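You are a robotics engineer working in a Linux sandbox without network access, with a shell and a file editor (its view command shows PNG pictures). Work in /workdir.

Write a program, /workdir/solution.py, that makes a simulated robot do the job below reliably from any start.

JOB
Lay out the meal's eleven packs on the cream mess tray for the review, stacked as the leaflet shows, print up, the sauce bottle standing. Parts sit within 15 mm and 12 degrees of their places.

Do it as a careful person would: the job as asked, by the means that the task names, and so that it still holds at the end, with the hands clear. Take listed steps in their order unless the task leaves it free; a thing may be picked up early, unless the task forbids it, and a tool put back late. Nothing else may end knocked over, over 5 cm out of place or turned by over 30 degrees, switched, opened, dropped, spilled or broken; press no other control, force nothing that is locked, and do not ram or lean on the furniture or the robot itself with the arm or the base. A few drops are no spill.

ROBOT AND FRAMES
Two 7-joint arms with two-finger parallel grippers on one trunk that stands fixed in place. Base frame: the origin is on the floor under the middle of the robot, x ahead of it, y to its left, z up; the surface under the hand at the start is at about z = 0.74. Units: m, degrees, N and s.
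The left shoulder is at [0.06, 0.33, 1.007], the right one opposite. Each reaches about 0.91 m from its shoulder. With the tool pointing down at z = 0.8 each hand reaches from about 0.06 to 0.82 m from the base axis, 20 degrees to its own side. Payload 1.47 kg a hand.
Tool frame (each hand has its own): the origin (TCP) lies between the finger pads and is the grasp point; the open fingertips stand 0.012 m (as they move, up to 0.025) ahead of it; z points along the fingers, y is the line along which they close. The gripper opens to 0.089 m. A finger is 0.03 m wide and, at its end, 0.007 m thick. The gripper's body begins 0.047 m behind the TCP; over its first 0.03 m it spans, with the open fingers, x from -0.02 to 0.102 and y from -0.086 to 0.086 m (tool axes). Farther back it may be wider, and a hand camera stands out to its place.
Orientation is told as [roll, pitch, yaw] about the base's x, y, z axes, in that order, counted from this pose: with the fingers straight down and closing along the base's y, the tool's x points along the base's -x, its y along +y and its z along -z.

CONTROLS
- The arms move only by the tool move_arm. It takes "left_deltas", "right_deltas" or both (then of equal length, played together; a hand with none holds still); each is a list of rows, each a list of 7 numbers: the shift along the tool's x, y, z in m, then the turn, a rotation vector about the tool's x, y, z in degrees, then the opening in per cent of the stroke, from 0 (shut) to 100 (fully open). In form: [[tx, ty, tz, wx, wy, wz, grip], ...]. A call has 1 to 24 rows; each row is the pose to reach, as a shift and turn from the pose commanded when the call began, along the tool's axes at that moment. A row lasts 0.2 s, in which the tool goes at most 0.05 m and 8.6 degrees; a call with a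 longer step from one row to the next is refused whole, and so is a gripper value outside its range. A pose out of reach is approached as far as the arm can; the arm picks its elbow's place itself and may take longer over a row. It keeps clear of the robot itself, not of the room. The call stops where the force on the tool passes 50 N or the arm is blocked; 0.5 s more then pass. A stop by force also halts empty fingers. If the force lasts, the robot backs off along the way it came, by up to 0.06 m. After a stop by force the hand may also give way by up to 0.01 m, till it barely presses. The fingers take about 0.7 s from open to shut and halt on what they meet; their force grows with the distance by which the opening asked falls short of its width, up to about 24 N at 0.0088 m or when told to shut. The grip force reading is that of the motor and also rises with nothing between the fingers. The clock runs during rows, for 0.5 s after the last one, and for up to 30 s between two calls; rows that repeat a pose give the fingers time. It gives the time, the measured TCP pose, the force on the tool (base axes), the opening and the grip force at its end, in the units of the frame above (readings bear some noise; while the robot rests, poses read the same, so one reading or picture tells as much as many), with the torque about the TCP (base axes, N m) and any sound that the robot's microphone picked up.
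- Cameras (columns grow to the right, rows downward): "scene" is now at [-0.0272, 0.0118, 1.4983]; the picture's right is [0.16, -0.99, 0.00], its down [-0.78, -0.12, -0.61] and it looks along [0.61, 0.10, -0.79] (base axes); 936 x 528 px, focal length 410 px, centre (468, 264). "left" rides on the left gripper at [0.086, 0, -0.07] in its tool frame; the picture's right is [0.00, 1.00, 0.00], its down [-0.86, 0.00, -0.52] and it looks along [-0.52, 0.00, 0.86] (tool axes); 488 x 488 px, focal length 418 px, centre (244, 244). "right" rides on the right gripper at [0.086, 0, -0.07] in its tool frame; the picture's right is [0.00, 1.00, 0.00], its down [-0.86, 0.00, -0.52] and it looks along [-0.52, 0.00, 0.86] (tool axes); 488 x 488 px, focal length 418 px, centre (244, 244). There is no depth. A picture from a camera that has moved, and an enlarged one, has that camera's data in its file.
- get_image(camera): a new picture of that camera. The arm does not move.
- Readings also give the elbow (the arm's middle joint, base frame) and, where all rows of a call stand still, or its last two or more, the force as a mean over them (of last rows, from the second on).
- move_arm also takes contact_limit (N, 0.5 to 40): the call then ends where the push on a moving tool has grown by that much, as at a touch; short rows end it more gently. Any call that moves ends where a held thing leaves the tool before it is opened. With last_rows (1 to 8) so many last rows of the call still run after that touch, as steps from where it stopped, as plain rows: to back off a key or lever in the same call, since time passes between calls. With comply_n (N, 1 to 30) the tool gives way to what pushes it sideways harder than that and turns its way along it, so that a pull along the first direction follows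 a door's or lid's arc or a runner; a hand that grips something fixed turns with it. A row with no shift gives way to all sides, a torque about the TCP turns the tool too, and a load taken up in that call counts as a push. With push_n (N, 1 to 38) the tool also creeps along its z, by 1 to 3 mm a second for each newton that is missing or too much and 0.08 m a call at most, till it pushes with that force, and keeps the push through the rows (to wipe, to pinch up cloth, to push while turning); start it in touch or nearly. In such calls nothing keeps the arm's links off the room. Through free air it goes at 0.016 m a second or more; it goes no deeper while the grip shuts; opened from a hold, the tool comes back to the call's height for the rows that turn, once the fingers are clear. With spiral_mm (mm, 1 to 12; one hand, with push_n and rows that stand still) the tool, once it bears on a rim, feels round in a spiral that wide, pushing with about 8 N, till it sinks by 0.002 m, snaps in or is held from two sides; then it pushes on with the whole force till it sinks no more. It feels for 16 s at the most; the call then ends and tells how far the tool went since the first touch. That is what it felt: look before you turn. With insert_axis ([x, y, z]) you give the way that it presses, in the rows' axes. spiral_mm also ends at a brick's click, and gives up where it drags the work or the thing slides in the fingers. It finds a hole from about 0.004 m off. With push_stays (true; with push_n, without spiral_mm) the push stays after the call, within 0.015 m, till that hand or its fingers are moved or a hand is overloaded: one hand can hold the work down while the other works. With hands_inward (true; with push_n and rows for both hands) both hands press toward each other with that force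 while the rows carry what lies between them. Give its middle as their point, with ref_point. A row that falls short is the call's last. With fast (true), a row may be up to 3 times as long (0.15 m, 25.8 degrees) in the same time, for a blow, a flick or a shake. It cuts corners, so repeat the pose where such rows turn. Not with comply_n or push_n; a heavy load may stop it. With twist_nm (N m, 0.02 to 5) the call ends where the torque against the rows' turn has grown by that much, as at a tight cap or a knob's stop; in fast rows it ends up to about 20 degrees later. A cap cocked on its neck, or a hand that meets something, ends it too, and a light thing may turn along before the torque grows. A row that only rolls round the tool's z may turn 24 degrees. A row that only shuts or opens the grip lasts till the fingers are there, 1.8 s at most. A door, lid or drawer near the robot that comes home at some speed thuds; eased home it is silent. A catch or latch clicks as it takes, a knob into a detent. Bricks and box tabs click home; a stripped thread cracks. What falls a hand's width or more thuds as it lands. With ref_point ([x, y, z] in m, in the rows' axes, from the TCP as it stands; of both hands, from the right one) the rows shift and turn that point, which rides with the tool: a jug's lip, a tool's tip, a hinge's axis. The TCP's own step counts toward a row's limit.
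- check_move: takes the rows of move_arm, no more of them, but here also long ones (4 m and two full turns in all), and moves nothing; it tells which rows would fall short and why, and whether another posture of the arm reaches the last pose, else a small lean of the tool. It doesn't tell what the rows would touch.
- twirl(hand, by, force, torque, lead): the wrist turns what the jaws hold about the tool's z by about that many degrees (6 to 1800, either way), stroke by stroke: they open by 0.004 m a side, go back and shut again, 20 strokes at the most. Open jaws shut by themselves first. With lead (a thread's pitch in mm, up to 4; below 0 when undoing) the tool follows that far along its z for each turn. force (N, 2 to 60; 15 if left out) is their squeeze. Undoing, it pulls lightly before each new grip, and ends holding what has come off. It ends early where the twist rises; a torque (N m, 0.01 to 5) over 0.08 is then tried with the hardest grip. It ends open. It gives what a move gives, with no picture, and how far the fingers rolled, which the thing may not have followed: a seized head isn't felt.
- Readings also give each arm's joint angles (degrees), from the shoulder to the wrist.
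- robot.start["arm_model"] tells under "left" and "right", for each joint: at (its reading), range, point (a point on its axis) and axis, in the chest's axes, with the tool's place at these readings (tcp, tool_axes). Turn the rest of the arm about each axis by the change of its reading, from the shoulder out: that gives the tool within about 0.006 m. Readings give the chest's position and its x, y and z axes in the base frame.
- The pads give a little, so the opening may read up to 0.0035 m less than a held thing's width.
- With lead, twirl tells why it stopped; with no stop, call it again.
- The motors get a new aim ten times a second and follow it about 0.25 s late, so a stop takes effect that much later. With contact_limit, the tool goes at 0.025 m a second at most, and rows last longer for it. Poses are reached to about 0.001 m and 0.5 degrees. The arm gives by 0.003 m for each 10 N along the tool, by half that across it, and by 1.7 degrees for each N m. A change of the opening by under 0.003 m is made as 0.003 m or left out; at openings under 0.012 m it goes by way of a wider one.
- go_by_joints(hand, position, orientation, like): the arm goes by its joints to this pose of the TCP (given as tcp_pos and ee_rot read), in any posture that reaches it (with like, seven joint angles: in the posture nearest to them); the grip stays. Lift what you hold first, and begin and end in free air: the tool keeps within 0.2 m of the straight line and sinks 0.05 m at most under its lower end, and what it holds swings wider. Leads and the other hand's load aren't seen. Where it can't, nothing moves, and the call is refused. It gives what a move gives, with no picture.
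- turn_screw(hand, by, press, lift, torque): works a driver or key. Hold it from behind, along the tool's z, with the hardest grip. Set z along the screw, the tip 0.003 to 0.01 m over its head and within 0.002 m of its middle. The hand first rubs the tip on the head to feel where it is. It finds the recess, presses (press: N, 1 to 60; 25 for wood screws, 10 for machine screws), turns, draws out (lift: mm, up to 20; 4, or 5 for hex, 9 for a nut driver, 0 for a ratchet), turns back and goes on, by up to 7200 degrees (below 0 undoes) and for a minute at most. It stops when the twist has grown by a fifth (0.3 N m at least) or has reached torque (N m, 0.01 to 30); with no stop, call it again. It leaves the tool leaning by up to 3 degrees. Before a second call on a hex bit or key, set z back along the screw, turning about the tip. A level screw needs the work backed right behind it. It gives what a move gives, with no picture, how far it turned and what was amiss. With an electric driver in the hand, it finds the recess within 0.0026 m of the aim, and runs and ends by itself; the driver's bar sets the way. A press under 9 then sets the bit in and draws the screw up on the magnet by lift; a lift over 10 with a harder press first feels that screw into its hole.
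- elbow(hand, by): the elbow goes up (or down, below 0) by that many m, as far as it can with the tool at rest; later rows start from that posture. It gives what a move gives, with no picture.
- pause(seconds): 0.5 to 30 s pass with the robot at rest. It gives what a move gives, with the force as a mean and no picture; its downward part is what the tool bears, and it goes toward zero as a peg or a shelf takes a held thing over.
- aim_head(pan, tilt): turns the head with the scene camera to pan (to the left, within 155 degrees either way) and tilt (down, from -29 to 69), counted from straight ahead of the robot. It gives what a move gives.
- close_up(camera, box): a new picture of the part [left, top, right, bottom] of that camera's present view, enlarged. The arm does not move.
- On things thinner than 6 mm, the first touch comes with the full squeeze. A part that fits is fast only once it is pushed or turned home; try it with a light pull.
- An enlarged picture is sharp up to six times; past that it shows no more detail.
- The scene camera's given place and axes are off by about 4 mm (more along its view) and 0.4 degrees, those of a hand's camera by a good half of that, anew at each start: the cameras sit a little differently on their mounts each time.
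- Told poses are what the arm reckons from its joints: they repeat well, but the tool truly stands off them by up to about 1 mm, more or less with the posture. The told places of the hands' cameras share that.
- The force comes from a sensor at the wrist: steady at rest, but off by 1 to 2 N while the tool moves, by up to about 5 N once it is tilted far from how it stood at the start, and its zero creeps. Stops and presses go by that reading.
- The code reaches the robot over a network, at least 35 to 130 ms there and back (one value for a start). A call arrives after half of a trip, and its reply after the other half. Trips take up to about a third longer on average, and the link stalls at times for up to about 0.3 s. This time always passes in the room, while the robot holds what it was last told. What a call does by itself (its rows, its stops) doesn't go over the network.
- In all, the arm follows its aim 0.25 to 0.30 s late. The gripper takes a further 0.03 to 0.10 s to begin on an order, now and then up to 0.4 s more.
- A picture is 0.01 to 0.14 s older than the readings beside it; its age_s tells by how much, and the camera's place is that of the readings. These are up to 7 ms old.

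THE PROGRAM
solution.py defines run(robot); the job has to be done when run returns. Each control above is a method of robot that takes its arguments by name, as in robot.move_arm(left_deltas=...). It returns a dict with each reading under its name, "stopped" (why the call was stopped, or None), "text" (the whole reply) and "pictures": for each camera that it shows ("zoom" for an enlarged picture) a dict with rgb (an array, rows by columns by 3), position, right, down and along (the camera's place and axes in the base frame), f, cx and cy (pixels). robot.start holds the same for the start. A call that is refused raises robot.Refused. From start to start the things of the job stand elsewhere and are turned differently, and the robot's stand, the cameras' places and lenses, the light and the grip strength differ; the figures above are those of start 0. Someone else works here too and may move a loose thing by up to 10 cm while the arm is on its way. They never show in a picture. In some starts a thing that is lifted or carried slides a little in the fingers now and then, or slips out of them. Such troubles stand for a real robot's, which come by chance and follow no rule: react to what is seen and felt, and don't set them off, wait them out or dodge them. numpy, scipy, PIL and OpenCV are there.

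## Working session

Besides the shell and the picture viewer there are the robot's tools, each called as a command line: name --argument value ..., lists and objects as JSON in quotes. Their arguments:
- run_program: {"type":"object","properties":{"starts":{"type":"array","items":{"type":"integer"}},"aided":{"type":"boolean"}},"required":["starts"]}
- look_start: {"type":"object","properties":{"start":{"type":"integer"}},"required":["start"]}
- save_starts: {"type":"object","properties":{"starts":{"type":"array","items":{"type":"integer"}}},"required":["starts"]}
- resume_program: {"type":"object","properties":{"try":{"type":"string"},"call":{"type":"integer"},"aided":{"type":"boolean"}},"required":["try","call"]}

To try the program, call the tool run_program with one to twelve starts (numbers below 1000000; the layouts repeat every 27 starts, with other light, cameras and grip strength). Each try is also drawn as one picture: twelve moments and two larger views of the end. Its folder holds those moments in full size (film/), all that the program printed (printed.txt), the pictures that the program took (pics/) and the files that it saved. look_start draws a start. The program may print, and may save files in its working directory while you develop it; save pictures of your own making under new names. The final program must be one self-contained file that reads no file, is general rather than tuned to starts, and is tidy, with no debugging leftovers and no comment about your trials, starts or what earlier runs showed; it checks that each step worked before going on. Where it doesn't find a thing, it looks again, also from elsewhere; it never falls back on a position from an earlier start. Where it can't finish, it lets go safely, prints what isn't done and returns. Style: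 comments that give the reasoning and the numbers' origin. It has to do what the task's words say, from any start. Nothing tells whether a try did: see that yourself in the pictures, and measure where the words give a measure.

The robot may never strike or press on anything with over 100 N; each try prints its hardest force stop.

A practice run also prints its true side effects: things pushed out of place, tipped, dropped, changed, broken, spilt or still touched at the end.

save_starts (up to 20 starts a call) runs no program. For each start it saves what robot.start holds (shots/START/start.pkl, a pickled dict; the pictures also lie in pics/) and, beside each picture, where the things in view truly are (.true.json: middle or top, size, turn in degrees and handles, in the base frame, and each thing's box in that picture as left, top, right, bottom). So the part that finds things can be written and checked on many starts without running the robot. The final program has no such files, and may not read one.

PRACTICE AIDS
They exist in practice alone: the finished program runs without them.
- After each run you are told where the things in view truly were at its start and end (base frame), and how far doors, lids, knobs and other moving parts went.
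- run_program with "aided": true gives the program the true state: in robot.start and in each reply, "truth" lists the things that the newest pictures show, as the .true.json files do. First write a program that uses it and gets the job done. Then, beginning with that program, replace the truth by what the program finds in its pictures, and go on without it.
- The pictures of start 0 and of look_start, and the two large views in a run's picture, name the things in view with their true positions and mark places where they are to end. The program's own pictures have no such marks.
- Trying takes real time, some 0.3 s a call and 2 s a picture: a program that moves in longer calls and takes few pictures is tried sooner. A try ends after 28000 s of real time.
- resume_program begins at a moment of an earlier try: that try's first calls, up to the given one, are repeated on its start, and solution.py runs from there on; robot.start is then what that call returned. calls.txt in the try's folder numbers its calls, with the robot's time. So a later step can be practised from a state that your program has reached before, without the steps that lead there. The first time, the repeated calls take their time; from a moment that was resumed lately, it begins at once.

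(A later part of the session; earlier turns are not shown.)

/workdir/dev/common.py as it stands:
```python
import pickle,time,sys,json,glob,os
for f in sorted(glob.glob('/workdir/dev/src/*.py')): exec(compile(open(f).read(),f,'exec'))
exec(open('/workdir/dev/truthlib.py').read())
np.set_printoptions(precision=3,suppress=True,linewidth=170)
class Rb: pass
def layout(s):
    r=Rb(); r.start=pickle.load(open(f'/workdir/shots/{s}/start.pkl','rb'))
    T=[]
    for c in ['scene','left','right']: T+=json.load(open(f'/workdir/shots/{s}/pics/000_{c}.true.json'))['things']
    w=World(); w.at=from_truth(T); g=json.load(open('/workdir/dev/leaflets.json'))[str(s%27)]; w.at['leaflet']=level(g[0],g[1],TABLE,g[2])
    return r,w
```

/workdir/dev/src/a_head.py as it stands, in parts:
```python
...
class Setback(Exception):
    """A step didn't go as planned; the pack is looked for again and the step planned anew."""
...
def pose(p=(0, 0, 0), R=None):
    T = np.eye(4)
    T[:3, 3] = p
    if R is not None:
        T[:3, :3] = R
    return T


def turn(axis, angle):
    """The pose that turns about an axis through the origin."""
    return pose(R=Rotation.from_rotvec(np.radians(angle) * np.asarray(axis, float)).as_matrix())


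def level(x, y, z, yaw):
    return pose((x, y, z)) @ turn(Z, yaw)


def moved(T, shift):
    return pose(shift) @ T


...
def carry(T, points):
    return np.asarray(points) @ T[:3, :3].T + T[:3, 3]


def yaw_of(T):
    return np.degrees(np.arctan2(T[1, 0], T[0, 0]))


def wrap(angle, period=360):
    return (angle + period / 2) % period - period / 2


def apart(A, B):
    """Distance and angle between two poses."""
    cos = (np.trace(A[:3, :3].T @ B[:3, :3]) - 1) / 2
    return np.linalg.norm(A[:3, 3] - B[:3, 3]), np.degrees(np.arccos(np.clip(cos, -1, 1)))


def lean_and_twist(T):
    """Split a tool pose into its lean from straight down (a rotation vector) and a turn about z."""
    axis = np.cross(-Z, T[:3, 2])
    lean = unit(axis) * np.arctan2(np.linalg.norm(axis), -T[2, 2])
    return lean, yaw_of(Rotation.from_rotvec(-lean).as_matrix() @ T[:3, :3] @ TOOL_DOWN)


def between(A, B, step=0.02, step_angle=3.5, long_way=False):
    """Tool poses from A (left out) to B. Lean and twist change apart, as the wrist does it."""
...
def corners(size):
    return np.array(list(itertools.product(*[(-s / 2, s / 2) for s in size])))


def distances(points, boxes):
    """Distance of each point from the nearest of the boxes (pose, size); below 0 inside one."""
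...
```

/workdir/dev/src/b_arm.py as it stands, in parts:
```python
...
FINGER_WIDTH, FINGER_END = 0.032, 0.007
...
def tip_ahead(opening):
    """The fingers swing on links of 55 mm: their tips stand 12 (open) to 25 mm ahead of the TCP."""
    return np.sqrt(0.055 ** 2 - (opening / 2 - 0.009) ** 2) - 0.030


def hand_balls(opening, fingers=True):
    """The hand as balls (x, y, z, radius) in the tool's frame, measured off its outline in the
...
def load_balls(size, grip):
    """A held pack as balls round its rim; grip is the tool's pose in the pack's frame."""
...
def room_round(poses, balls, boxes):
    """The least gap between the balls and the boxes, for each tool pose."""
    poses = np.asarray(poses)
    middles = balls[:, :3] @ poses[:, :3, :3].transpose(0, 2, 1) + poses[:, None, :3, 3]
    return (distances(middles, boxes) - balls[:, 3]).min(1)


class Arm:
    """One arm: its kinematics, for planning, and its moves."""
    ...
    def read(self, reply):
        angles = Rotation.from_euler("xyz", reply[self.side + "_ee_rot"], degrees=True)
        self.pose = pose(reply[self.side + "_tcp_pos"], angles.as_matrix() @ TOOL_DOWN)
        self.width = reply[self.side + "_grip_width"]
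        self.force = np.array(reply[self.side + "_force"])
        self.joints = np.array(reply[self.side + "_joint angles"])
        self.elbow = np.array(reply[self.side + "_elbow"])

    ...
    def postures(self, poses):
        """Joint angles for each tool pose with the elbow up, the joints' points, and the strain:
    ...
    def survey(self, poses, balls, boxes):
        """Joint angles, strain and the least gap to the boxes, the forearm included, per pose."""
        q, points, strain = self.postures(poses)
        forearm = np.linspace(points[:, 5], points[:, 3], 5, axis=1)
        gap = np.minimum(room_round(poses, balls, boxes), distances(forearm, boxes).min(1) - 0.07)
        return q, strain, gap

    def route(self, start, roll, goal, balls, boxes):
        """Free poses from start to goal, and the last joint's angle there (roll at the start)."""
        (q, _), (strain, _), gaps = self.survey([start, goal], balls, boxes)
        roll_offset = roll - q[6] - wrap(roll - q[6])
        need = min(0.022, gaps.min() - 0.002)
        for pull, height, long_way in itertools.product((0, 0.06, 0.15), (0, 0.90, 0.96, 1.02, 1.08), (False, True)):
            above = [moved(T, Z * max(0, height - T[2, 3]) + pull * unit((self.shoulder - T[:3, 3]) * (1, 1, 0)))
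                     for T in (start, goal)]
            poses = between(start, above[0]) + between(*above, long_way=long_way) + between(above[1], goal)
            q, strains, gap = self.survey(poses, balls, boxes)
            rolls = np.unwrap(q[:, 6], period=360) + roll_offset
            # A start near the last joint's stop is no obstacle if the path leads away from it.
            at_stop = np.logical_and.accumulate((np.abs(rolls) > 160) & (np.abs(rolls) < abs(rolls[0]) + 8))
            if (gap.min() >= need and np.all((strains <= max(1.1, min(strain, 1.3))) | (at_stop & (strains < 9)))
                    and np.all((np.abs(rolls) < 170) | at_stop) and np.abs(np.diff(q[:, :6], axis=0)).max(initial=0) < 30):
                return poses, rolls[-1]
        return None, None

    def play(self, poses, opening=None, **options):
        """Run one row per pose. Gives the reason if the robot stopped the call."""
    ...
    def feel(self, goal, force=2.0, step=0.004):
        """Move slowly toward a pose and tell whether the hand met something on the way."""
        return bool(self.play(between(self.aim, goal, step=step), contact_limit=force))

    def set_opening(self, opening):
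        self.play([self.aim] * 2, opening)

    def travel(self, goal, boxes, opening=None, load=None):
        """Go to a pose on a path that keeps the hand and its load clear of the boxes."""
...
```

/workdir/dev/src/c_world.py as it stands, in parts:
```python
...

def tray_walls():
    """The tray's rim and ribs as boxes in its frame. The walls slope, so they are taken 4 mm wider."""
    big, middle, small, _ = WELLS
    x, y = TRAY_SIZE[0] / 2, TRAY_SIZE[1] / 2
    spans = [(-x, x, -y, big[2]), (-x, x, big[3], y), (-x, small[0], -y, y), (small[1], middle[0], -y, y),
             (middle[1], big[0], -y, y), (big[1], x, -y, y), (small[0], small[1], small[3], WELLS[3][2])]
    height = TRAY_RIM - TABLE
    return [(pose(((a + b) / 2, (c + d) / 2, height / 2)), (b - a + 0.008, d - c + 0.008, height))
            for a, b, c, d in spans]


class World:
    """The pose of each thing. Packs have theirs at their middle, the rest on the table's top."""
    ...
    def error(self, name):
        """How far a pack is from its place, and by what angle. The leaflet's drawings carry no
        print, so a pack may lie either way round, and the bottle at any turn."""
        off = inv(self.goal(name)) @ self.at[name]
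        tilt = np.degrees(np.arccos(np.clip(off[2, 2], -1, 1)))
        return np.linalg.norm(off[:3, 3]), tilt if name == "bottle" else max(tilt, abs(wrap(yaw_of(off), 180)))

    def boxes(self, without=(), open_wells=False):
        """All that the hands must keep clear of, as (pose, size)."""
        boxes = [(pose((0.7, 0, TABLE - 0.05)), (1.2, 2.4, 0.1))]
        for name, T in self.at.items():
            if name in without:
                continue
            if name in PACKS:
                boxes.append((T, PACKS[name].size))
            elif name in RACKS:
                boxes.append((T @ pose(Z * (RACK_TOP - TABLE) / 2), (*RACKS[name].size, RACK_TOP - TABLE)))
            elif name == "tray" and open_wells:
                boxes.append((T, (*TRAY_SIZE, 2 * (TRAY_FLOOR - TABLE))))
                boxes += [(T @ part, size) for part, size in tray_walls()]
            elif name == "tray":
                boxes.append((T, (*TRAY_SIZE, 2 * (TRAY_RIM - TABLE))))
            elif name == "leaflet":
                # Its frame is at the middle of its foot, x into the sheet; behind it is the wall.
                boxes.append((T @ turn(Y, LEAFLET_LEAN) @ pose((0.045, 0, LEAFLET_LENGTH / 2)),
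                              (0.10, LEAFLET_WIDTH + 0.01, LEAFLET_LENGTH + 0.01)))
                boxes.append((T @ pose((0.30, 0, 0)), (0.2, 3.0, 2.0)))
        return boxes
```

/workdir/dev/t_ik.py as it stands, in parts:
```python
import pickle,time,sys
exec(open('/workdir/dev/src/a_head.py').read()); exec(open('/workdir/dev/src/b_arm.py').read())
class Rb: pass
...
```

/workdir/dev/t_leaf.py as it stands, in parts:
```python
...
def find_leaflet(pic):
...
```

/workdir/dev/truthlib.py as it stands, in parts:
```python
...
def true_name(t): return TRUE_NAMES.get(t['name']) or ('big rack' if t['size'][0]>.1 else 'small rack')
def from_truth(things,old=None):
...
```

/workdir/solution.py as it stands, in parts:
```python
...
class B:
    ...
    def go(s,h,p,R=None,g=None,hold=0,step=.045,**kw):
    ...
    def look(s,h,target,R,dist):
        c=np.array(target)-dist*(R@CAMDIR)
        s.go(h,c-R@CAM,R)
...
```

```bash
cd /workdir; cat >> dev/common.py <<'E'
def loadpic(p):
    d=json.load(open(p[:-4]+'.json')); d['rgb']=cv2.imread(p)[...,::-1].copy(); return d
def proj(pic,P):
    cam=pose(pic['position'],np.array([pic['right'],pic['down'],pic['along']]).T)
    l=(np.asarray(P)-cam[:3,3])@cam[:3,:3]; return np.array([pic['cx'],pic['cy']])+pic['f']*l[...,:2]/l[...,2:]
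def rectify(pic,T,z,w,h,k=4000):
    """image of the plane z (in frame T), x to the right, y up"""
    xs=(np.arange(int(w*k))+.5)/k-w/2; ys=h/2-(np.arange(int(h*k))+.5)/k
    P=np.stack([*np.meshgrid(xs,ys),np.full((len(ys),len(xs)),z)],-1)
    uv=proj(pic,carry(T,P)).astype(np.float32)-.5
    return cv2.remap(pic['rgb'],uv[...,0],uv[...,1],cv2.INTER_CUBIC)[...,::-1].copy()
E
python3 - <<'E'
exec(open('/workdir/dev/common.py').read())
ims=[]
for p,s,rn in (('shots/2/pics/000_left.png',2,'small rack'),('runs/007_start31/pics/006_zoom.png',31,'small rack'),('runs/007_start31/pics/008_zoom.png',31,'big rack'),('shots/8/pics/000_right.png',8,'big rack')):
    pic=loadpic(p); r,w=layout(s%27); T=w.at[rn]
    if 'runs' in p:
        tr=pickle.load(open(p.split('pics')[0]+'truth.pkl','rb')); tr=tr if isinstance(tr,list) else sum(tr.values(),[])
        a=from_truth(tr); print(apart(a[rn],T)); T=a[rn]
    W=.13 if rn=='small rack' else .23
    im=rectify(pic,T,.048,W,.27,2600)
    for x in np.arange(-.1,.101,.01):
        u=int((x+W/2)*2600); cv2.line(im,(u,345),(u,357 if abs(round(x*100))%5 else 370),(255,0,0),1)
    for y in np.arange(-.12,.121,.01):
        v=int((.135-y)*2600); cv2.line(im,(int(W*1300)-6,v),(int(W*1300)+(6 if abs(round(y*100))%5 else 20),v),(255,0,0),1)
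    ims.append(im)
cv2.imwrite('/workdir/dev/v/m.png',np.hstack(ims))
E
```

```text
(np.float64(0.0005448584930442754), np.float64(0.0))
(np.float64(0.0), np.float64(0.0))
```

View /workdir/dev/v/m.png

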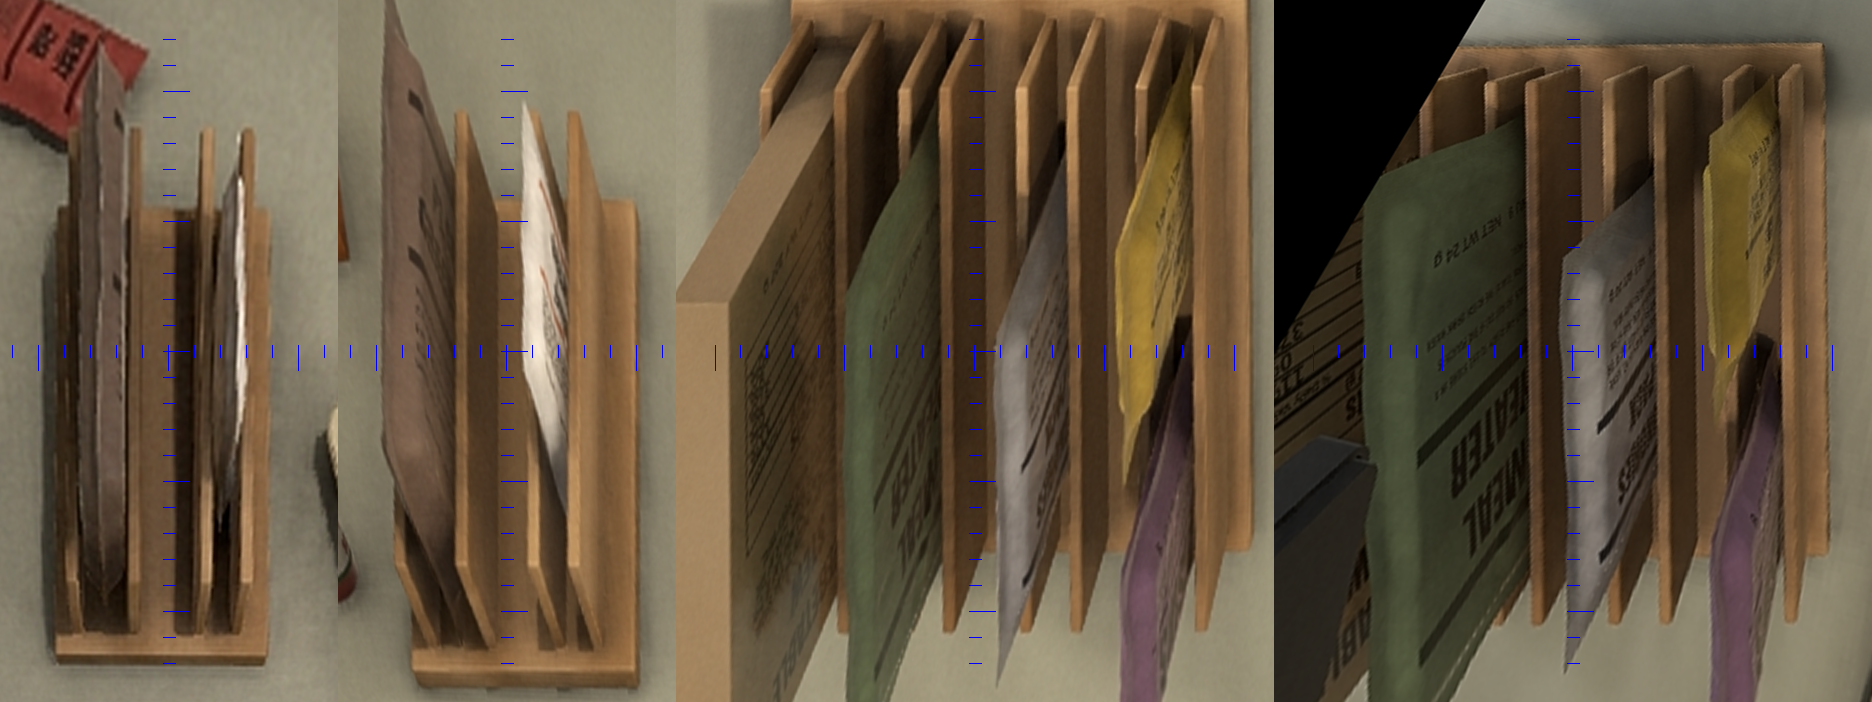

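```bash
cd /workdir
python3 - <<'E'
import re
s=open('dev/src/c_world.py').read()
s=s.replace('''def tray_walls():''','''def rack_walls(rack):
    """The x of each of a rack's walls: they are 4 mm thick and leave a pack 2 mm of play a side."""
    return sorted({round(x + side * (PACKS[name].size[2] / 2 + 0.004), 4)
                   for name, (x, _) in RACKS[rack].slots.items() for side in (-1, 1)})


def tray_walls():''')
s=s.replace('''                boxes.append((T @ pose(Z * (RACK_TOP - TABLE) / 2), (*RACKS[name].size, RACK_TOP - TABLE)))
''','''                walls, (width, length) = rack_walls(name), RACKS[name].size
                boxes.append((T, (width, length, 2 * (RACK_FLOOR - TABLE))))
                boxes.append((T @ pose(X * (walls[0] + walls[-1]) / 2),
                              (walls[-1] - walls[0] + 0.004, length - 0.016, 2 * (RACK_TOP - TABLE))))
''')
s=s.replace('''    def boxes(self, without''','''    def standing(self, name):
        """The rack in which a pack stands on edge, or None."""
        for rack in RACKS:
            if name in RACKS[rack].slots and abs(self.at[name][2, 2]) < 0.5:
                return rack
        return None

    def boxes(self, without''')
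open('dev/src/c_world.py','w').write(s)

s=open('dev/src/b_arm.py').read()
s=s.replace('''        need = min(0.022, gaps.min() - 0.002)
''','')
s=s.replace('''            rolls = np.unwrap''','''            # The hand keeps 22 mm off everything, less only where it leaves or nears a tight spot.
            ends = np.linalg.norm(np.array(poses)[:, None, :3, 3] - [start[:3, 3], goal[:3, 3]], axis=2)
            need = np.minimum(0.022, (gaps - 0.003 + 0.3 * np.maximum(ends - 0.06, 0)).min(1))
            rolls = np.unwrap''')
s=s.replace("if (gap.min() >= need and","if (np.all(gap >= need) and")
open('dev/src/b_arm.py','w').write(s)
E
cat > dev/src/e_plan.py <<'E'
# ---------------------------------------------------------------------------------------------
# Planning grips and put-downs
# ---------------------------------------------------------------------------------------------

# tool: the tool's pose in the pack's frame; width: the most that the pack measures between the
# fingers; opening: that of the fingers on their way in; cost: how awkward it is.
Grip = namedtuple("Grip", "cost tool width opening")
Plan = namedtuple("Plan", "cost arm grip goal")
Lowering = namedtuple("Lowering", "cost touch down out opening")
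BITE = 0.003          # the TCP this far inside a pack's edge puts 28 mm of the pads on it
STAND_OFF = 0.085     # from here the hand camera sees the whole of what the fingers go for
OUT_OF_SLOT = 0.050   # the racks' walls stand 38 mm over their floor
LEANS = (0, 15, -15, 28, -28, 40, -40, 50, -50, 60, -60, 70, -70)


def backed(T, by):
    return T @ pose((0, 0, -by))


def way_in(T):
    """The poses by which the hand comes to a grip: along its fingers, the last 15 mm upright."""
    over = moved(T, Z * 0.015)
    return [backed(over, STAND_OFF - 0.015), over, T]


def edge_grips(name):
    """Pinches on the faces of a standing pack, at its upper edge. In a far rack the tool has to
    lean in the pack's plane, or take it nearer to one end."""
    length, width, thick = PACKS[name].size
    for side, skew, along in itertools.product((1, -1), (0, 12, -12, 25, -25, 38, -38), (0, 0.2, -0.2)):
        R = np.array([np.cross(side * Z, X), side * Z, X]).T
        tool = pose((BITE - length / 2, along * width, 0)) @ turn(Z, skew) @ pose(R=R)
        yield Grip(abs(skew) / 15 + 8 * abs(along), tool, thick, thick + 0.022)


def leaning(yaw, lean, opening, height, short=0.0):
    """The tool leaning about its line of closing, with the fingers' lowest part at a height over a
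    pack's middle. Their tips are square, so from about 35 degrees on that part is a corner."""
    sin, cos = np.sin(np.radians(lean)), np.cos(np.radians(lean))
    corner = FINGER_WIDTH / 2 * cos * np.clip(lean / 35, -1, 1)
    tips = pose((short * np.sign(lean) - corner, 0, height + FINGER_WIDTH / 2 * abs(sin)))
    return backed(turn(Z, yaw) @ tips @ turn(Y, lean) @ pose(R=TOOL_DOWN), tip_ahead(opening))


def side_grips(name, askew=0):
    """Grips on the sides of a pack that lies flat, or of the standing bottle. One that is askew may
    turn the pack as it shuts, so it serves only to bring the pack to a better spot."""
    size, bottle = PACKS[name].size, name == "bottle"
    for yaw, lean, short, spare in itertools.product(range(0, 360, 15), LEANS, (0, 0.25), (0.02, 0.011)):
        off = 0 if bottle else abs(wrap(yaw, 90))
        width, length = size[:2] if abs(wrap(yaw, 180)) > 45 else size[1::-1]
        width = width / np.cos(np.radians(off)) + FINGER_WIDTH * np.tan(np.radians(off))
        if off <= askew and width < STROKE - 0.004 and (lean or not short):
            # The fingers end 2.5 mm over a pack's underside, and 12 mm over the bottle's, which
            # puts the pads on its body and keeps them off the tray's ribs.
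            tool = leaning(yaw, lean, width, (0.012 if bottle else 0.0025) - size[2] / 2, short * length)
            cost = (lean / 28) ** 2 + width / 0.06 + (width > length + 0.001) + off / 15 + 5 * short + (spare < 0.02)
            yield Grip(cost, tool, width, min(STROKE, width + spare))


def top_grips(name):
    """Both fingertips set well apart on a pack's top, which lets them slide it and turn it."""
    size = PACKS[name].size
    span = max(0.012, min(size[:2]) - 0.04)
    for yaw, lean in itertools.product(range(0, 360, 30), LEANS[:9]):
        yield Grip((lean / 28) ** 2, leaning(yaw, lean, span, size[2] / 2), span, span)


def lowering(name, goal, tool, boxes):
    """The gentlest free way to lay a pinched pack flat, or None.

    The hand is too thick to hold a pack level just over the tray. So the pack's far edge is set
    down first, at a slope; the fingers part; the lower one, on which the near edge now rests, sinks
    almost to the support and is drawn out. At 45 degrees the pad (friction near 1) then neither
    pushes nor drags the pack. Where a rack stands behind the hand, the finger has to be steeper.
    """
    length, _, thick = PACKS[name].size
    opening = thick + 0.026
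    edge = pose((-length / 2, 0, -thick / 2))
    finger = pose((0, 0, (opening - thick) / 2)) @ tool @ pose((0, 0, tip_ahead(thick) - tip_ahead(opening)))
    overlap = length / 2 + carry(tool, Z * tip_ahead(thick))[0]
    support = goal[2, 3] - thick / 2
    balls = hand_balls(opening)

    def sloped(slope, ahead):
        rad = np.radians(slope)
        return goal @ pose((ahead, 0, length / 2 * np.sin(rad) + thick / 2 * (np.cos(rad) - 1))) @ turn(Y, slope)

    def under(slope, ahead, steep, lap):
        return sloped(slope, ahead) @ edge @ turn(Y, steep - slope) @ inv(edge) @ pose((lap - overlap, 0, 0)) @ finger

    options = [((steep - 45) / 12 + (first - 45) / 20 + spare / 0.008 + (25 - flatter) / 50, first, steep, spare, flatter)
               for first in (45, 55) for steep in (45, 51, 57, 63, 69, 75) if steep >= first
               for spare in (0, 0.008, 0.018) for flatter in (25, 0)]
    for cost, first, steep, spare, flatter in sorted(options):
        # The far edge lands 12 mm short of its place, safely on the support, and slides the rest.
        rad = np.radians(first)
        ahead = length / 2 * (1 - np.cos(rad)) + thick / 2 * np.sin(rad) - 0.012
        lap = min(0.012, overlap)
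        lowest = (carry(under(0, 0, steep, lap), balls[:, :3])[:, 2] - balls[:, 3]).min()
        last = np.degrees(np.arcsin(min(0.7, (max(support, TRAY_RIM) + 0.003 + spare - lowest) / length)))
        down = [under(*values) for values in np.linspace((first - 4, ahead, first, overlap), (last, 0, steep, lap), 8)]
        way = goal[:3, :3] @ carry(turn(Y, steep - flatter), -X)
        out = [moved(down[-1], way * by) for by in np.arange(0.005, 0.026, 0.005)]
        out += [moved(out[-1], Z * by) for by in (0.02, 0.045, 0.07)]
        touch = sloped(first, ahead) @ tool
        if room_round([touch] + down + out, balls, boxes).min() > 0.002:
            return Lowering(cost, touch, down[1:], out, opening)
    return None


def strain_of(arm, ways, opening, boxes):
    """The worst strain along each way (lists of as many poses); 9 where the hand would touch."""
    poses = np.reshape(ways, (-1, 4, 4))
    _, strain, gap = arm.survey(poses, hand_balls(opening), boxes)
    return np.where(gap > 0.001, strain, 9).reshape(len(ways), -1).max(1)


def cheaper(best, plan):
    return plan if plan and (best is None or plan.cost < best.cost) else best


def taking(arms, at, grips, boxes, lift):
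    """The grips that an arm can take on a pack, as plans that lack a goal, the best first."""
    plans = []
    for opening, alike in itertools.groupby(sorted(grips, key=lambda grip: grip.opening), lambda grip: grip.opening):
        alike = list(alike)
        ways = [way_in(at @ grip.tool) + [moved(at @ grip.tool, Z * lift)] for grip in alike]
        for arm in arms:
            plans += [Plan(grip.cost + 2 * strain ** 2, arm, grip, None)
                      for grip, strain in zip(alike, strain_of(arm, ways, opening, boxes)) if strain <= 1.1]
    return sorted(plans, key=lambda plan: plan.cost)


def laying(plans, name, goals, boxes):
    """The best of the pinches from which the pack can be laid on one of the goals, or None."""
    best = None
    for plan in plans:
        if best and plan.cost >= best.cost:
            break
        for goal in goals:
            # A quick look at the reach saves the search for a free way.
            if plan.arm.postures([goal @ turn(Y, 45) @ moved(plan.grip.tool, -0.015 * X)])[2][0] < 2:
                way = lowering(name, goal, plan.grip.tool, boxes)
                keys = way and [moved(way.touch, Z * 0.04), way.touch, way.down[-1], way.out[-1]]
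                strain = strain_of(plan.arm, [keys], plan.grip.width, boxes)[0] if way else 9
                if strain <= 1.1:
                    best = cheaper(best, plan._replace(cost=plan.cost + way.cost + 2 * strain ** 2, goal=goal))
    return best


def setting(plans, goals, boxes):
    """The best of the grips with which a pack can be set on one of the goals, or None."""
    best = None
    for plan in plans:
        if best and plan.cost >= best.cost:
            break
        ways = [way_in(goal @ plan.grip.tool) for goal in goals]
        strains = strain_of(plan.arm, ways, min(plan.grip.opening, plan.grip.width + 0.011), boxes)
        if strains.min() <= 1.1:
            best = cheaper(best, plan._replace(cost=plan.cost + 2 * strains.min() ** 2, goal=goals[strains.argmin()]))
    return best


def turned_goals(world, name):
    return [world.goal(name) @ turn(Z, yaw) for yaw in range(0, 360, 30 if name == "bottle" else 180)]


def free_spots(world, name):
    """Poses on the bare table, within easy reach of both hands, where a pack can wait. The table's
    near edge lies 0.56 m before the leaflet's foot."""
    nearest = max(0.36, world.at["leaflet"][0, 3] - 0.47)
    spots = np.array([(x, y, TABLE + 0.015) for x in nearest + np.arange(0, 0.25, 0.03) for y in np.arange(-0.3, 0.5, 0.03)])
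    room = distances(spots, world.boxes(without=(name,))[1:]) - max(PACKS[name].size[:2]) / 2
    order = np.argsort(np.linalg.norm(spots[:, :2] - (0.40, 0.05), axis=1) + 6 * np.maximum(0.07 - room, 0))
    return [level(*spots[i, :2], TABLE + PACKS[name].size[2] / 2, yaw) for i in order[:1] for yaw in range(0, 360, 30)]


def slot_spots(world, name):
    """Poses nearer to the robot along a standing pack's slot, which is open at both ends."""
    at, rack = world.at[name], world.standing(name)
    others = world.boxes(without=(name, rack))[1:]
    rim = load_balls(PACKS[name].size, np.eye(4))
    spots = []
    for shift in np.arange(0.01, 0.101, 0.01):
        spot = at @ pose(-Y * shift * np.sign(at[0, 1]))
        if (abs((inv(world.at[rack]) @ spot)[1, 3]) > RACKS[rack].size[1] / 2 - 0.03
                or room_round([spot], rim, others)[0] < 0.006):
            break
        spots.append(spot)
    return spots[:1:-1]


E
cat > dev/t_plan.py <<'E'
exec(open('/workdir/dev/common.py').read())
def show(p): return '%s%.1f'%(p.arm.side[0],p.cost) if p else 'NONE'
for s in (map(int,sys.argv[1:]) if sys.argv[1:] else range(27)):
    r,w=layout(s); arms=[Arm(r,'left'),Arm(r,'right')]; out=[]; t0=time.time()
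    for n in PACKS:
        if w.standing(n):
            B=w.boxes(without=(n,)); T=taking(arms,w.at[n],edge_grips(n),B,OUT_OF_SLOT)
            p=laying(T,n,turned_goals(w,n),B); o=show(p)
            if not p or p.cost>4:
                S=slot_spots(w,n)
                if S:
                    q=laying(taking(arms,S[0],edge_grips(n),B,OUT_OF_SLOT),n,turned_goals(w,n),B); o+='(%d:%s)'%(len(S)+2,show(q))
        else:
            B=w.boxes(without=(n,),open_wells=True)
            p=setting(taking(arms,w.at[n],side_grips(n),B,.03),turned_goals(w,n),B); o=show(p)
            if not p or p.cost>4:
                F=free_spots(w,n); q=setting(taking(arms,w.at[n],side_grips(n,30),B,.03),F,B)
                q2=setting(taking(arms,F[0],side_grips(n),B,.03),turned_goals(w,n),B); o+='(%s+%s)'%(show(q),show(q2))
        out.append(o)
        w.at[n]=w.goal(n)
    print(s,' '.join(out),'%.0fs'%(time.time()-t0),flush=True)
E
export OMP_NUM_THREADS=1 OPENBLAS_NUM_THREADS=1; (python3 dev/t_plan.py 4 6 8 10 12 > dev/v/p0.txt &  python3 dev/t_plan.py 5 14 19 20 > dev/v/p1.txt; wait); sort -n dev/v/p0.txt dev/v/p1.txt
```

```text
4 l0.1 l1.0 r1.9 r2.1 r1.7 r2.2 r2.4 l0.9 l0.3 l0.8 l0.4 12s
5 l2.1 l3.0 r0.9 r1.1 r1.1 r1.2 r1.4 NONE(l8.1+l1.5) l0.3 l1.1 l2.1 16s
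6 l0.0 l0.0 r2.2 r2.2 r1.7 r0.4 r0.0 l2.6 NONE(l5.0+l0.3) l1.1 l0.4 18s
8 l0.3 l0.6 r0.8 r0.8 r1.8 r0.8 r0.8 l0.6 NONE(NONE+r0.3) l0.8 l0.7 14s
10 l0.3 l0.0 r0.0 r0.0 r0.5 r0.0 r0.0 l0.9 l0.3 l0.8 l7.3(l7.5+l0.4) 21s
12 l1.0 l0.6 r2.2 r1.8 r0.9 r1.7 r1.4 l0.6 l4.8(l4.8+l0.3) l0.8 l0.6 16s
14 l2.0 l0.9 r0.6 r0.9 r0.9 r2.5 r1.3 l1.5 l0.8 NONE(l6.8+r0.8) l2.4 15s
19 NONE l3.5 r1.6 r1.7 r0.9 r2.6 r1.5 l4.1(l4.4+r0.9) r0.3 l2.2 r1.4 17s
20 l0.8 l0.6 r1.4 r1.6 r1.1 r5.0(10:r2.1) r1.9 l0.7 l0.3 l0.8 l2.8 12s
```

```bash
cd /workdir; python3 - <<'E'
exec(open('/workdir/dev/common.py').read())
r,w=layout(8); arms=[Arm(r,'left'),Arm(r,'right')]; n='mints'
for k in list(PACKS)[:8]: w.at[k]=w.goal(k)
print(w.at[n][:3,3],yaw_of(w.at[n]),w.at['leaflet'][:3,3])
B=w.boxes(without=(n,),open_wells=True); res=[]
size=PACKS[n].size
for yaw,lean,short in itertools.product(range(0,360,15),LEANS,(0,.25,-.25)):
    off=abs(wrap(yaw,90)); width,length=size[:2] if abs(wrap(yaw,180))>45 else size[1::-1]
    for wd,ln,o in ((size[1],size[0],abs(wrap(yaw,180))),):
        if o>60: continue
        width=wd/np.cos(np.radians(o))+.032*np.tan(np.radians(o))
        if width>.08: continue
        tool=leaning(yaw,lean,width,.0025-size[2]/2,short*ln)
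        q,st,gap=arms[0].survey(way_in(w.at[n]@tool),hand_balls(width+.011),B)
        res.append((max(st.max()-1.1,0)*.04+max(.001-gap.min(),0),yaw,lean,short,o,st.round(2),(gap*1e3).round(1)))
for x in sorted(res,key=lambda x:x[0])[:8]: print(x)
E
```

```text
[0.886 0.148 0.749] -132.0 [ 0.848 -0.108  0.74 ]
(np.float64(0.006219838414966866), 330, 50, 0.25, 30.0, array([0.  , 0.49, 0.55]), array([40.7, -5.2, -5.2]))
(np.float64(0.006553831428808992), 330, 40, 0.25, 30.0, array([0.  , 0.9 , 0.94]), array([33. , -3.6, -5.6]))
(np.float64(0.00655383142880902), 150, -40, 0.25, 30.0, array([0.  , 0.9 , 0.94]), array([33. , -3.6, -5.6]))
(np.float64(0.007771789377980031), 330, 60, 0.25, 30.0, array([0.  , 0.27, 0.34]), array([41.1, -4.1, -6.8]))
(np.float64(0.008566195147116634), 330, 70, 0, 30.0, array([0.28, 0.56, 0.63]), array([21.1, -5.5, -7.6]))
(np.float64(0.008822658806126642), 135, -40, 0, 45.0, array([0.47, 0.94, 0.99]), array([26.7, -7.5, -7.8]))
(np.float64(0.008822658806126642), 315, 40, 0, 45.0, array([0.  , 0.94, 0.99]), array([26.7, -7.5, -7.8]))
(np.float64(0.009167205310281812), 135, -40, 0.25, 45.0, array([0.43, 0.53, 0.58]), array([32.3, -8.1, -8.2]))
```

```bash
cd /workdir; python3 - <<'E'
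exec(open('/workdir/dev/common.py').read())
r,w=layout(8); arms=[Arm(r,'left'),Arm(r,'right')]; n='mints'
for k in list(PACKS)[:8]: w.at[k]=w.goal(k)
size=PACKS[n].size
for yaw,lean,short,o in ((330,40,.25,30),(315,40,0,45),(315,50,.25,45),(300,50,.0,60)):
    width=.018/np.cos(np.radians(o))+.032*np.tan(np.radians(o))
    T=w.at[n]@leaning(yaw,lean,width,.0025-size[2]/2,short*.07); b=hand_balls(width+.011)
    P=carry(T,b[:,:3])
    for k in w.at:
        if k==n: continue
        B=w.boxes(without=[m for m in w.at if m!=k])[1:]
        d=distances(P,B)-b[:,3]
        if d.min()<.005: print(yaw,lean,k,d.min().round(4),b[d.argmin()],P[d.argmin()])
pic=loadpic('runs/007_start35/pics/006_zoom.png'); im=pic['rgb'][...,::-1].copy()
cv2.imwrite('dev/v/m.png',cv2.resize(im[0:264,600:936],None,fx=2.5,fy=2.5,interpolation=cv2.INTER_CUBIC))
E
ls runs/003_start8 runs/008_start0/film
```

```text
330 40 leaflet -0.0056 [ 0.     0.033 -0.013  0.006] [0.868 0.107 0.781]
315 40 leaflet -0.0078 [ 0.     0.042 -0.017  0.006] [0.876 0.105 0.782]
315 50 leaflet -0.0083 [0.    0.042 0.003 0.006] [0.867 0.105 0.767]
300 50 leaflet -0.0185 [0.013 0.055 0.002 0.004] [0.886 0.092 0.77 ]
runs/003_start8:
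pics

runs/008_start0/film:
00_0s.png
01_11s.png
02_24s.png
03_36s.png
04_46s.png
05_59s.png
06_70s.png
07_83s.png
08_95s.png
09_107s.png
10_121s.png
11_132s.png
```

```bash
cd /workdir; python3 - <<'E'
s=open('dev/src/c_world.py').read()
s=s.replace('''    def boxes(self, without=(), open_wells=False):
        """All that the hands must keep clear of, as (pose, size)."""
        boxes = [(pose((0.7, 0, TABLE - 0.05)), (1.2, 2.4, 0.1))]
''','''    def boxes(self, without=(), open_wells=False, graze=0.0):
        """All that the hands must keep clear of, as (pose, size), the table first. The hand's model
        has some margin; graze gives that much of it up."""
        boxes = []
''')
s=s.replace('''                boxes.append((T @ pose((0.30, 0, 0)), (0.2, 3.0, 2.0)))
        return boxes
''','''                boxes.append((T @ pose((0.30, 0, 0)), (0.2, 3.0, 2.0)))
        return [(pose((0.7, 0, TABLE - 0.05)), (1.2, 2.4, 0.1))] + [
            (T, np.subtract(size, (2 * graze, 2 * graze, 0))) for T, size in boxes]
''')
open('dev/src/c_world.py','w').write(s)
s=open('dev/src/e_plan.py').read()
s=s.replace('''def setting(plans, goals, boxes):
    """The best of the grips with which a pack can be set on one of the goals, or None."""
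    best = None
    for plan in plans:
        if best and plan.cost >= best.cost:
            break
        ways = [way_in(goal @ plan.grip.tool) for goal in goals]
        strains = strain_of(plan.arm, ways, min(plan.grip.opening, plan.grip.width + 0.011), boxes)
        if strains.min() <= 1.1:
            best = cheaper(best, plan._replace(cost=plan.cost + 2 * strains.min() ** 2, goal=goals[strains.argmin()]))
    return best
''','''def setting(plans, goals, boxes):
    """The best of the grips with which a pack can be set on one of the goals, or None."""
    best = None
    for plan in plans:
        if best and plan.cost >= best.cost:
            break
        ways = [way_in(goal @ plan.grip.tool) for goal in goals]
        strains = strain_of(plan.arm, ways, letting_go(plan.grip), boxes)
        if strains.min() <= 1.1:
            best = cheaper(best, plan._replace(cost=plan.cost + 2 * strains.min() ** 2, goal=goals[strains.argmin()]))
    return best
''')
s=s.replace('''def leaning(''','''def letting_go(grip):
    """The opening at which the fingers leave a pack that they have set down."""
    return min(grip.opening, grip.width + 0.011)


def leaning(''')
open('dev/src/e_plan.py','w').write(s)
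E
cat > dev/src/f_job.py <<'E'
# ---------------------------------------------------------------------------------------------
# Doing the job
# ---------------------------------------------------------------------------------------------

# A pack is left alone within GOOD of its place; the job's own limits are 15 mm and 12 degrees.
GOOD = (0.007, 5.0)
FAIR = (0.012, 10.0)
TRIES = 8


class Job:
    def __init__(self, robot):
        self.world = World()
        self.arms = [Arm(robot, "left"), Arm(robot, "right")]
        self.eyes = Eyes(robot, self.world)

    def stand_back(self):
        """Take both hands out of the scene camera's view and out of each other's way."""
        for arm in self.arms:
            home = pose((0.32, 0.56 * arm.sign, 1.04)) @ turn(Z, 180 + 20 * arm.sign) @ pose(R=TOOL_DOWN)
            if apart(arm.aim, home)[0] > 0.01:
                arm.travel(home, self.world.boxes(open_wells=True))

    def in_place(self, name, limits):
        return all(np.less_equal(self.world.error(name), limits))

    def reach_for(self, name, plan):
        """Bring the open fingers to just over their grip, which is given, after a last look."""
        world, arm, planned = self.world, plan.arm, self.world.at[name]
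        arm.travel(way_in(planned @ plan.grip.tool)[0], world.boxes(), plan.grip.opening)
        if not self.eyes.look_closely(arm, name):
            raise Setback("it isn't where it was")
        distance, angle = apart(planned, world.at[name])
        if distance > 0.012 or angle > 8:
            raise Setback("it has been moved")
        arm.go(way_in(world.at[name] @ plan.grip.tool)[:2], step=0.02, contact_limit=4)
        return world.at[name] @ plan.grip.tool

    def take(self, name, plan):
        """Grip a pack. If the fingers don't shut to its width, they leave it as it is."""
        arm, grip = plan.arm, plan.grip
        tool = self.reach_for(name, plan)
        if arm.feel(tool, 3.0) and apart(arm.pose, tool)[0] > 0.003:
            raise Setback("the fingers met something")
        arm.set_opening(0.0)
        if not 0.004 < arm.width < grip.width + 0.004:
            arm.set_opening(grip.opening)
            raise Setback("the grip missed")
        return arm.width

    def check_hold(self, arm, width):
        if arm.width < width - 0.003:
            raise Setback("it slipped out of the fingers")

    def lay(self, name, plan):
        """Take a pack from its rack and lay it flat."""
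        world, arm, tool = self.world, plan.arm, plan.grip.tool
        width = self.take(name, plan)
        arm.go([moved(arm.aim, Z * OUT_OF_SLOT)], step=0.015)
        self.check_hold(arm, width)
        boxes = world.boxes(without=(name,))
        way = lowering(name, plan.goal, tool, boxes)
        arm.travel(moved(way.touch, Z * 0.04), boxes, load=load_balls(PACKS[name].size, tool))
        self.check_hold(arm, width)
        self.eyes.look_at_load(arm, name, tool)
        arm.go([moved(way.touch, Z * 0.02)], step=0.01)
        arm.feel(moved(way.touch, -Z * 0.010))
        arm.set_opening(way.opening)
        arm.go(way.down + way.out, step=0.02)
        world.at[name] = plan.goal

    def shift(self, name, plan):
        """Draw a standing pack along its slot."""
        arm = plan.arm
        start = self.world.at[name]
        self.take(name, plan)
        arm.go([moved(arm.aim, plan.goal[:3, 3] - start[:3, 3])], step=0.01)
        arm.set_opening(plan.grip.opening)
        self.world.at[name] = plan.goal
        arm.go(way_in(arm.aim)[1::-1])

    def set_down(self, name, plan):
        """Take a pack by its sides and set it on its goal."""
        world, arm, tool = self.world, plan.arm, plan.grip.tool
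        width = self.take(name, plan)
        arm.go([moved(arm.aim, Z * 0.03)], step=0.01)
        self.check_hold(arm, width)
        keys = way_in(plan.goal @ tool)
        arm.travel(keys[0], world.boxes(without=(name,)), load=load_balls(PACKS[name].size, tool))
        self.check_hold(arm, width)
        self.eyes.look_at_load(arm, name, tool)
        arm.go(keys[1:2], step=0.02)
        arm.feel(moved(keys[2], -Z * 0.006), 1.5, step=0.002)
        arm.set_opening(letting_go(plan.grip))
        world.at[name] = plan.goal
        arm.go(way_in(arm.aim)[1::-1], step=0.015)

    def slide(self, name, plan):
        """Press the fingertips on a pack and slide it home. They hold it better than what it lies
        on does (friction near 1 against 0.33), and that in turn lies firmer on its own support."""
        world, arm = self.world, plan.arm
        tool = self.reach_for(name, plan)
        if not arm.feel(moved(tool, -Z * 0.008), 3.0, step=0.002):
            raise Setback("the fingertips found nothing")
        goal = plan.goal @ plan.grip.tool
        goal[2, 3] = arm.aim[2, 3]
        arm.play(between(arm.aim, goal, step=0.003, step_angle=2), push_n=4)
        world.at[name] = plan.goal
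        arm.go(way_in(arm.aim)[1::-1], step=0.015)

    def from_rack(self, name):
        """The next move for a standing pack, as (action, plan)."""
        world, boxes = self.world, self.world.boxes(without=(name,))
        pinches = taking(self.arms, world.at[name], edge_grips(name), boxes, OUT_OF_SLOT)
        direct = laying(pinches, name, turned_goals(world, name), boxes)
        if not direct or direct.cost > 4:
            for spot in slot_spots(world, name)[:1]:
                after = laying(taking(self.arms, spot, edge_grips(name), boxes, OUT_OF_SLOT), name, turned_goals(world, name), boxes)
                if after and (not direct or after.cost + 2 < direct.cost):
                    return self.shift, setting(pinches, [spot], boxes)
        if not direct and min(PACKS[name].size[:2]) < STROKE - 0.004:
            return self.lay, laying(pinches, name, free_spots(world, name), boxes)
        return self.lay, direct

    def from_flat(self, name):
        """The next move for a pack that lies print up, as (action, plan)."""
        world, at = self.world, self.world.at[name]
        boxes, goals = world.boxes(without=(name,), open_wells=True), turned_goals(world, name)
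        if min(PACKS[name].size[:2]) > 0.07 and world.error(name)[0] < 0.05:
            goal = min(goals, key=lambda goal: apart(goal, at)[1])
            return self.slide, setting(taking(self.arms, at, top_grips(name), boxes, 0.03), [goal], boxes)
        grips = taking(self.arms, at, side_grips(name), boxes, 0.03)
        # Where the fingers have no room beside its place, the pack is let go from the rim's height.
        direct = setting(grips, goals, boxes) or setting(grips[:40], [moved(goal, Z * 0.014) for goal in goals], boxes)
        if direct:
            return self.set_down, direct
        for graze in (0, 0.007):
            boxes = world.boxes(without=(name,), open_wells=True, graze=graze)
            relay = setting(taking(self.arms, at, side_grips(name, 30), boxes, 0.03), free_spots(world, name), boxes)
            if relay:
                return self.set_down, relay
        return None, None

    def place(self, name):
        """Work on a pack till it is seen to lie in its place."""
        for attempt in range(TRIES):
            if self.in_place(name, GOOD if attempt < 4 else FAIR):
                return True
            action, plan = self.from_rack(name) if self.world.standing(name) else self.from_flat(name)
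            if plan is None:
                break
            try:
                action(name, plan)
            except Setback as setback:
                print(f"{name}: {setback}")
                plan.arm.go([moved(plan.arm.aim, Z * 0.03)])
            self.stand_back()
            self.eyes.survey()
        return self.in_place(name, FAIR)

    def run(self):
        self.stand_back()
        self.eyes.survey()
        for name in PACKS:
            if not self.place(name):
                print(f"Not done: {name}")


def run(robot):
    Job(robot).run()
E
cat > dev/harness.py <<'E'

# ======================= development harness (not part of the solution) =======================
import pickle, time, traceback
class Tap:
    """Counts calls, keeps the truth that came with each picture."""
    def __init__(s, robot):
        s.r = robot; s.start = robot.start; s.Refused = robot.Refused; s.n = 0; s.truth = None; s.shots = []; s.tag = ''; s.time = 0
        s.log = open('log.txt', 'w'); s.world = None; s.last = robot.start
    def __getattr__(s, k):
        def call(**kw):
            s.n += 1
            o = getattr(s.r, k)(**kw); s.time = o.get('time', s.time)
            if o.get('pictures'):
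                s.truth = o.get('truth')
                for c, p in o['pictures'].items():
                    s.shots.append(dict(n=s.n, cam=c, of=kw.get('camera'), tag=s.tag, truth=s.truth, at=dict(s.world.at),
                                        hands={h: (s.last[h + '_tcp_pos'], s.last[h + '_ee_rot'], s.last[h + '_grip_width']) for h in ('left', 'right')}))
            if k == 'move_arm':
                s.last = o; h = 'left' if 'left_deltas' in kw else 'right'
                s.note(f"  move {h[0]} {len(kw[h + '_deltas'])} {({a: b for a, b in kw.items() if 'deltas' not in a} or '')} -> {o[h + '_tcp_pos']} {o[h + '_ee_rot']} F{o[h + '_force']} w{o[h + '_grip_width']} j7 {o[h + '_joint angles'][6]} {o['stopped'] or ''} {o.get('sound') or ''}")
                extra = [l for l in o['text'].split('\n') if 'sound' in l or 'heard' in l]
                if extra: s.note('    ' + ' '.join(extra)[:200])
            return o
        return call
    def note(s, t):
        s.log.write(f'{s.n} t{s.time} {t}\n'); s.log.flush()
def run(robot):
    tap = Tap(robot); job = Job(tap); tap.world = job.world; brief = []
    if TRUE_EYES: job.eyes = TruthEyes(tap, job.world)
    def wrapped(k):
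        f = getattr(job, k)
        def g(name, plan):
            tap.tag = k + ' ' + name
            lean, tw = lean_and_twist(plan.goal @ plan.grip.tool)
            tap.note(f'{k} {name} {plan.arm.side} cost {plan.cost:.1f} grip {plan.grip.cost:.1f} width {plan.grip.width:.3f}')
            brief.append(f'{name[:3]}:{k[:3]}')
            try: return f(name, plan)
            except Setback as e:
                tap.note(f'SETBACK {e}'); brief.append('!'); raise
        setattr(job, k, g)
    for k in ACTIONS: wrapped(k)
    survey = job.eyes.survey
    def surveyed(*a, **k):
        r = survey(*a, **k); n = tap.tag.split()[-1] if tap.tag else None
        if n and n in job.world.at:
            o = inv(job.world.goal(n)) @ job.world.at[n]
            t = '(%.0f %.0f %.0f/%.0f)' % (*(o[:3, 3] * 1e3), job.world.error(n)[1]); tap.note('RESULT ' + n + t)
            if not job.in_place(n, (.005, 4)): brief.append(t)
        return r
    job.eyes.survey = surveyed
    try: job.run()
    except Exception: print(traceback.format_exc()[-700:])
    pickle.dump(tap.shots, open('shots.pkl', 'wb'))
    print(' '.join(b for b in brief))
class TruthEyes:
    def __init__(s, robot, world): s.robot, s.world = robot, world; s.aimed = False
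    def take(s, names=None):
        at = from_truth(s.robot.truth, s.world.at); seen = {true_name(t) for t in s.robot.truth}
        for n, T in at.items():
            if names and n not in names: continue
            if n in s.world.at and apart(T, s.world.at[n])[0] > .006 and not s.robot.tag.endswith(n):
                s.robot.note(f'MOVED {n} {T[:3, 3] - s.world.at[n][:3, 3]}'); print('MOVED', s.robot.n, n, np.round(T[:3, 3] - s.world.at[n][:3, 3], 3), s.robot.tag)
            s.world.at[n] = T
        return seen
    def zoom(s, pts):
        p = s.scene; cam = pose(p['position'], np.array([p['right'], p['down'], p['along']]).T)
        l = carry(inv(cam), pts); uv = np.array([p['cx'], p['cy']]) + p['f'] * l[:, :2] / l[:, 2:]
        return s.robot.close_up(camera='scene', box=[int(v) for v in (*np.maximum(uv.min(0), 0), *np.minimum(uv.max(0), (936, 528)))])
    def zoom_tray(s): return s.zoom(carry(s.world.at['tray'] @ pose(Z * .035), corners((.42, .27, .07))))
    def survey(s):
        if not s.aimed:
            s.robot.aim_head(pan=0, tilt=48); s.aimed = True
            s.scene = s.robot.get_image(camera='scene')['pictures']['scene']; s.take()
            g = find_leaflet(s.scene)[0]; s.world.at['leaflet'] = level(g[0], g[1], TABLE, g[2])
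        s.zoom(np.array([(.38, .56, .74), (.38, -.45, .74), (.96, 0, .82)])); s.take()
        s.zoom_tray(); s.take()
    def look_closely(s, arm, name):
        s.robot.get_image(camera=arm.side); before = s.world.at[name]; seen = s.take()
        if apart(before, s.world.at[name])[0] > .006: print('MOVED', s.robot.n, name, np.round(s.world.at[name][:3, 3] - before[:3, 3], 3), 'on the way')
        return True
    def look_at_load(s, arm, name, tool):
        s.zoom_tray(); held = arm.pose @ inv(tool)
        for t in s.robot.truth:
            if true_name(t) == name:
                d = carry(inv(held), t['centre']) * 1e3; dt = t['tilt'] - np.degrees(np.arccos(held[2, 2]))
                s.robot.note(f'HELD {name} {d.round(1)} tilt {dt:.0f}')
                if np.linalg.norm(d) > 3 or abs(dt) > 3: print('SLID', s.robot.n, name, d.round(0), round(dt))
        s.take(['tray'])
ACTIONS = ('lay', 'shift', 'set_down', 'slide')
E
cat > dev/build.sh <<'E'
#!/bin/bash
# build.sh final | aided | dev
cd /workdir; cat dev/src/*.py > solution.py
if [ "$1" != final ]; then
  [ -f dev/src/d_eyes.py ] || echo "def Eyes(*a): return None" >> solution.py
  cat dev/truthlib.py >> solution.py
  sed -n '/^def find_leaflet/,/^if __name__/p' dev/t_leaf.py | head -n -1 >> solution.py
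  cat dev/harness.py >> solution.py
  [ "$1" = aided ] && echo "TRUE_EYES = True" >> solution.py || echo "TRUE_EYES = False" >> solution.py
fi
python3 -c "import ast;ast.parse(open('/workdir/solution.py').read())"; wc -l solution.py
E
chmod +x dev/build.sh; dev/build.sh aided
```

```text
923 solution.py
```

run_program --starts '[1]' --aided true

```text
start 1: the program ran to its end; ended at 78 s after 36 calls; force stops 0; side effects: show crackers on the floor; picture: runs/012_start1/film.png
truly, at the start (base frame, m): mess tray middle [0.486, -0.044, 0.749], turned 162.0 degrees; stew carton middle [0.644, -0.408, 0.809], turned -84.0 degrees; heater sleeve middle [0.639, -0.361, 0.806], turned -84.0 degrees; raisin pouch middle [0.686, -0.261, 0.802], turned -84.0 degrees; cake pouch middle [0.57, -0.274, 0.802], turned -84.0 degrees; sundries pack middle [0.634, -0.314, 0.798], turned -84.0 degrees; cracker pouch middle [0.637, 0.283, 0.791], turned -109.0 degrees; jam pouch middle [0.639, 0.42, 0.748], turned -85.0 degrees; mint roll middle [0.411, 0.219, 0.749], turned -25.0 degrees; orange drink sachet middle [0.621, 0.238, 0.787], turned -109.0 degrees; match box middle [0.778, 0.466, 0.748], turned 52.0 degrees; mini sauce bottle middle [0.793, 0.253, 0.772], turned 106.0 degrees; pouch rack middle [0.636, -0.338, 0.764], turned -83.0 degrees; pouch rack middle [0.629, 0.26, 0.764], turned -109.0 degrees
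truly, at the end (base frame, m): mess tray middle [0.486, -0.044, 0.749], turned 162.0 degrees; stew carton middle [0.644, -0.408, 0.809], turned -84.0 degrees; heater sleeve middle [0.639, -0.361, 0.806], turned -84.0 degrees; raisin pouch middle [0.686, -0.261, 0.802], turned -84.0 degrees; cake pouch middle [0.57, -0.274, 0.802], turned -84.0 degrees; sundries pack middle [0.634, -0.314, 0.798], turned -84.0 degrees; jam pouch middle [0.639, 0.42, 0.748], turned -85.0 degrees; mint roll middle [0.411, 0.219, 0.749], turned -25.0 degrees; orange drink sachet middle [0.625, -0.04, 0.747], turned -18.0 degrees; mini sauce bottle middle [0.793, 0.253, 0.772], turned 106.0 degrees; layout leaflet middle [0.879, -0.022, 0.873], turned -89.0 degrees; pouch rack middle [0.629, 0.26, 0.764], turned -109.0 degrees; pouch rack middle [0.636, -0.338, 0.764], turned -83.0 degrees
cracker: no free path
MOVED 20 cracker [ 0.116  0.23  -0.993] on the way
cracker: it has been moved
Not done: cracker
Traceback (most recent call last):
  File "solution.py", line 884, in run
    try: job.run()
         ~~~~~~~^^
  File "solution.py", line 788, in run
    if not self.place(name):
           ~~~~~~~~~~^^^^^^
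  File "solution.py", line 780, in place
    self.stand_back()
    ~~~~~~~~~~~~~~~^^
  File "solution.py", line 645, in stand_back
    arm.travel(home, self.world.boxes(open_wells=True))
    ~~~~~~~~~~^^^^^^^^^^^^^^^^^^^^^^^^^^^^^^^^^^^^^^^^^
  File "solution.py", line 333, in travel
    raise Setback("no free path")
<run_path>.Setback: no free path

cra:lay ! (366 -523 250/90) cra:lay ! (327 -778 -743/180) sac:lay
```

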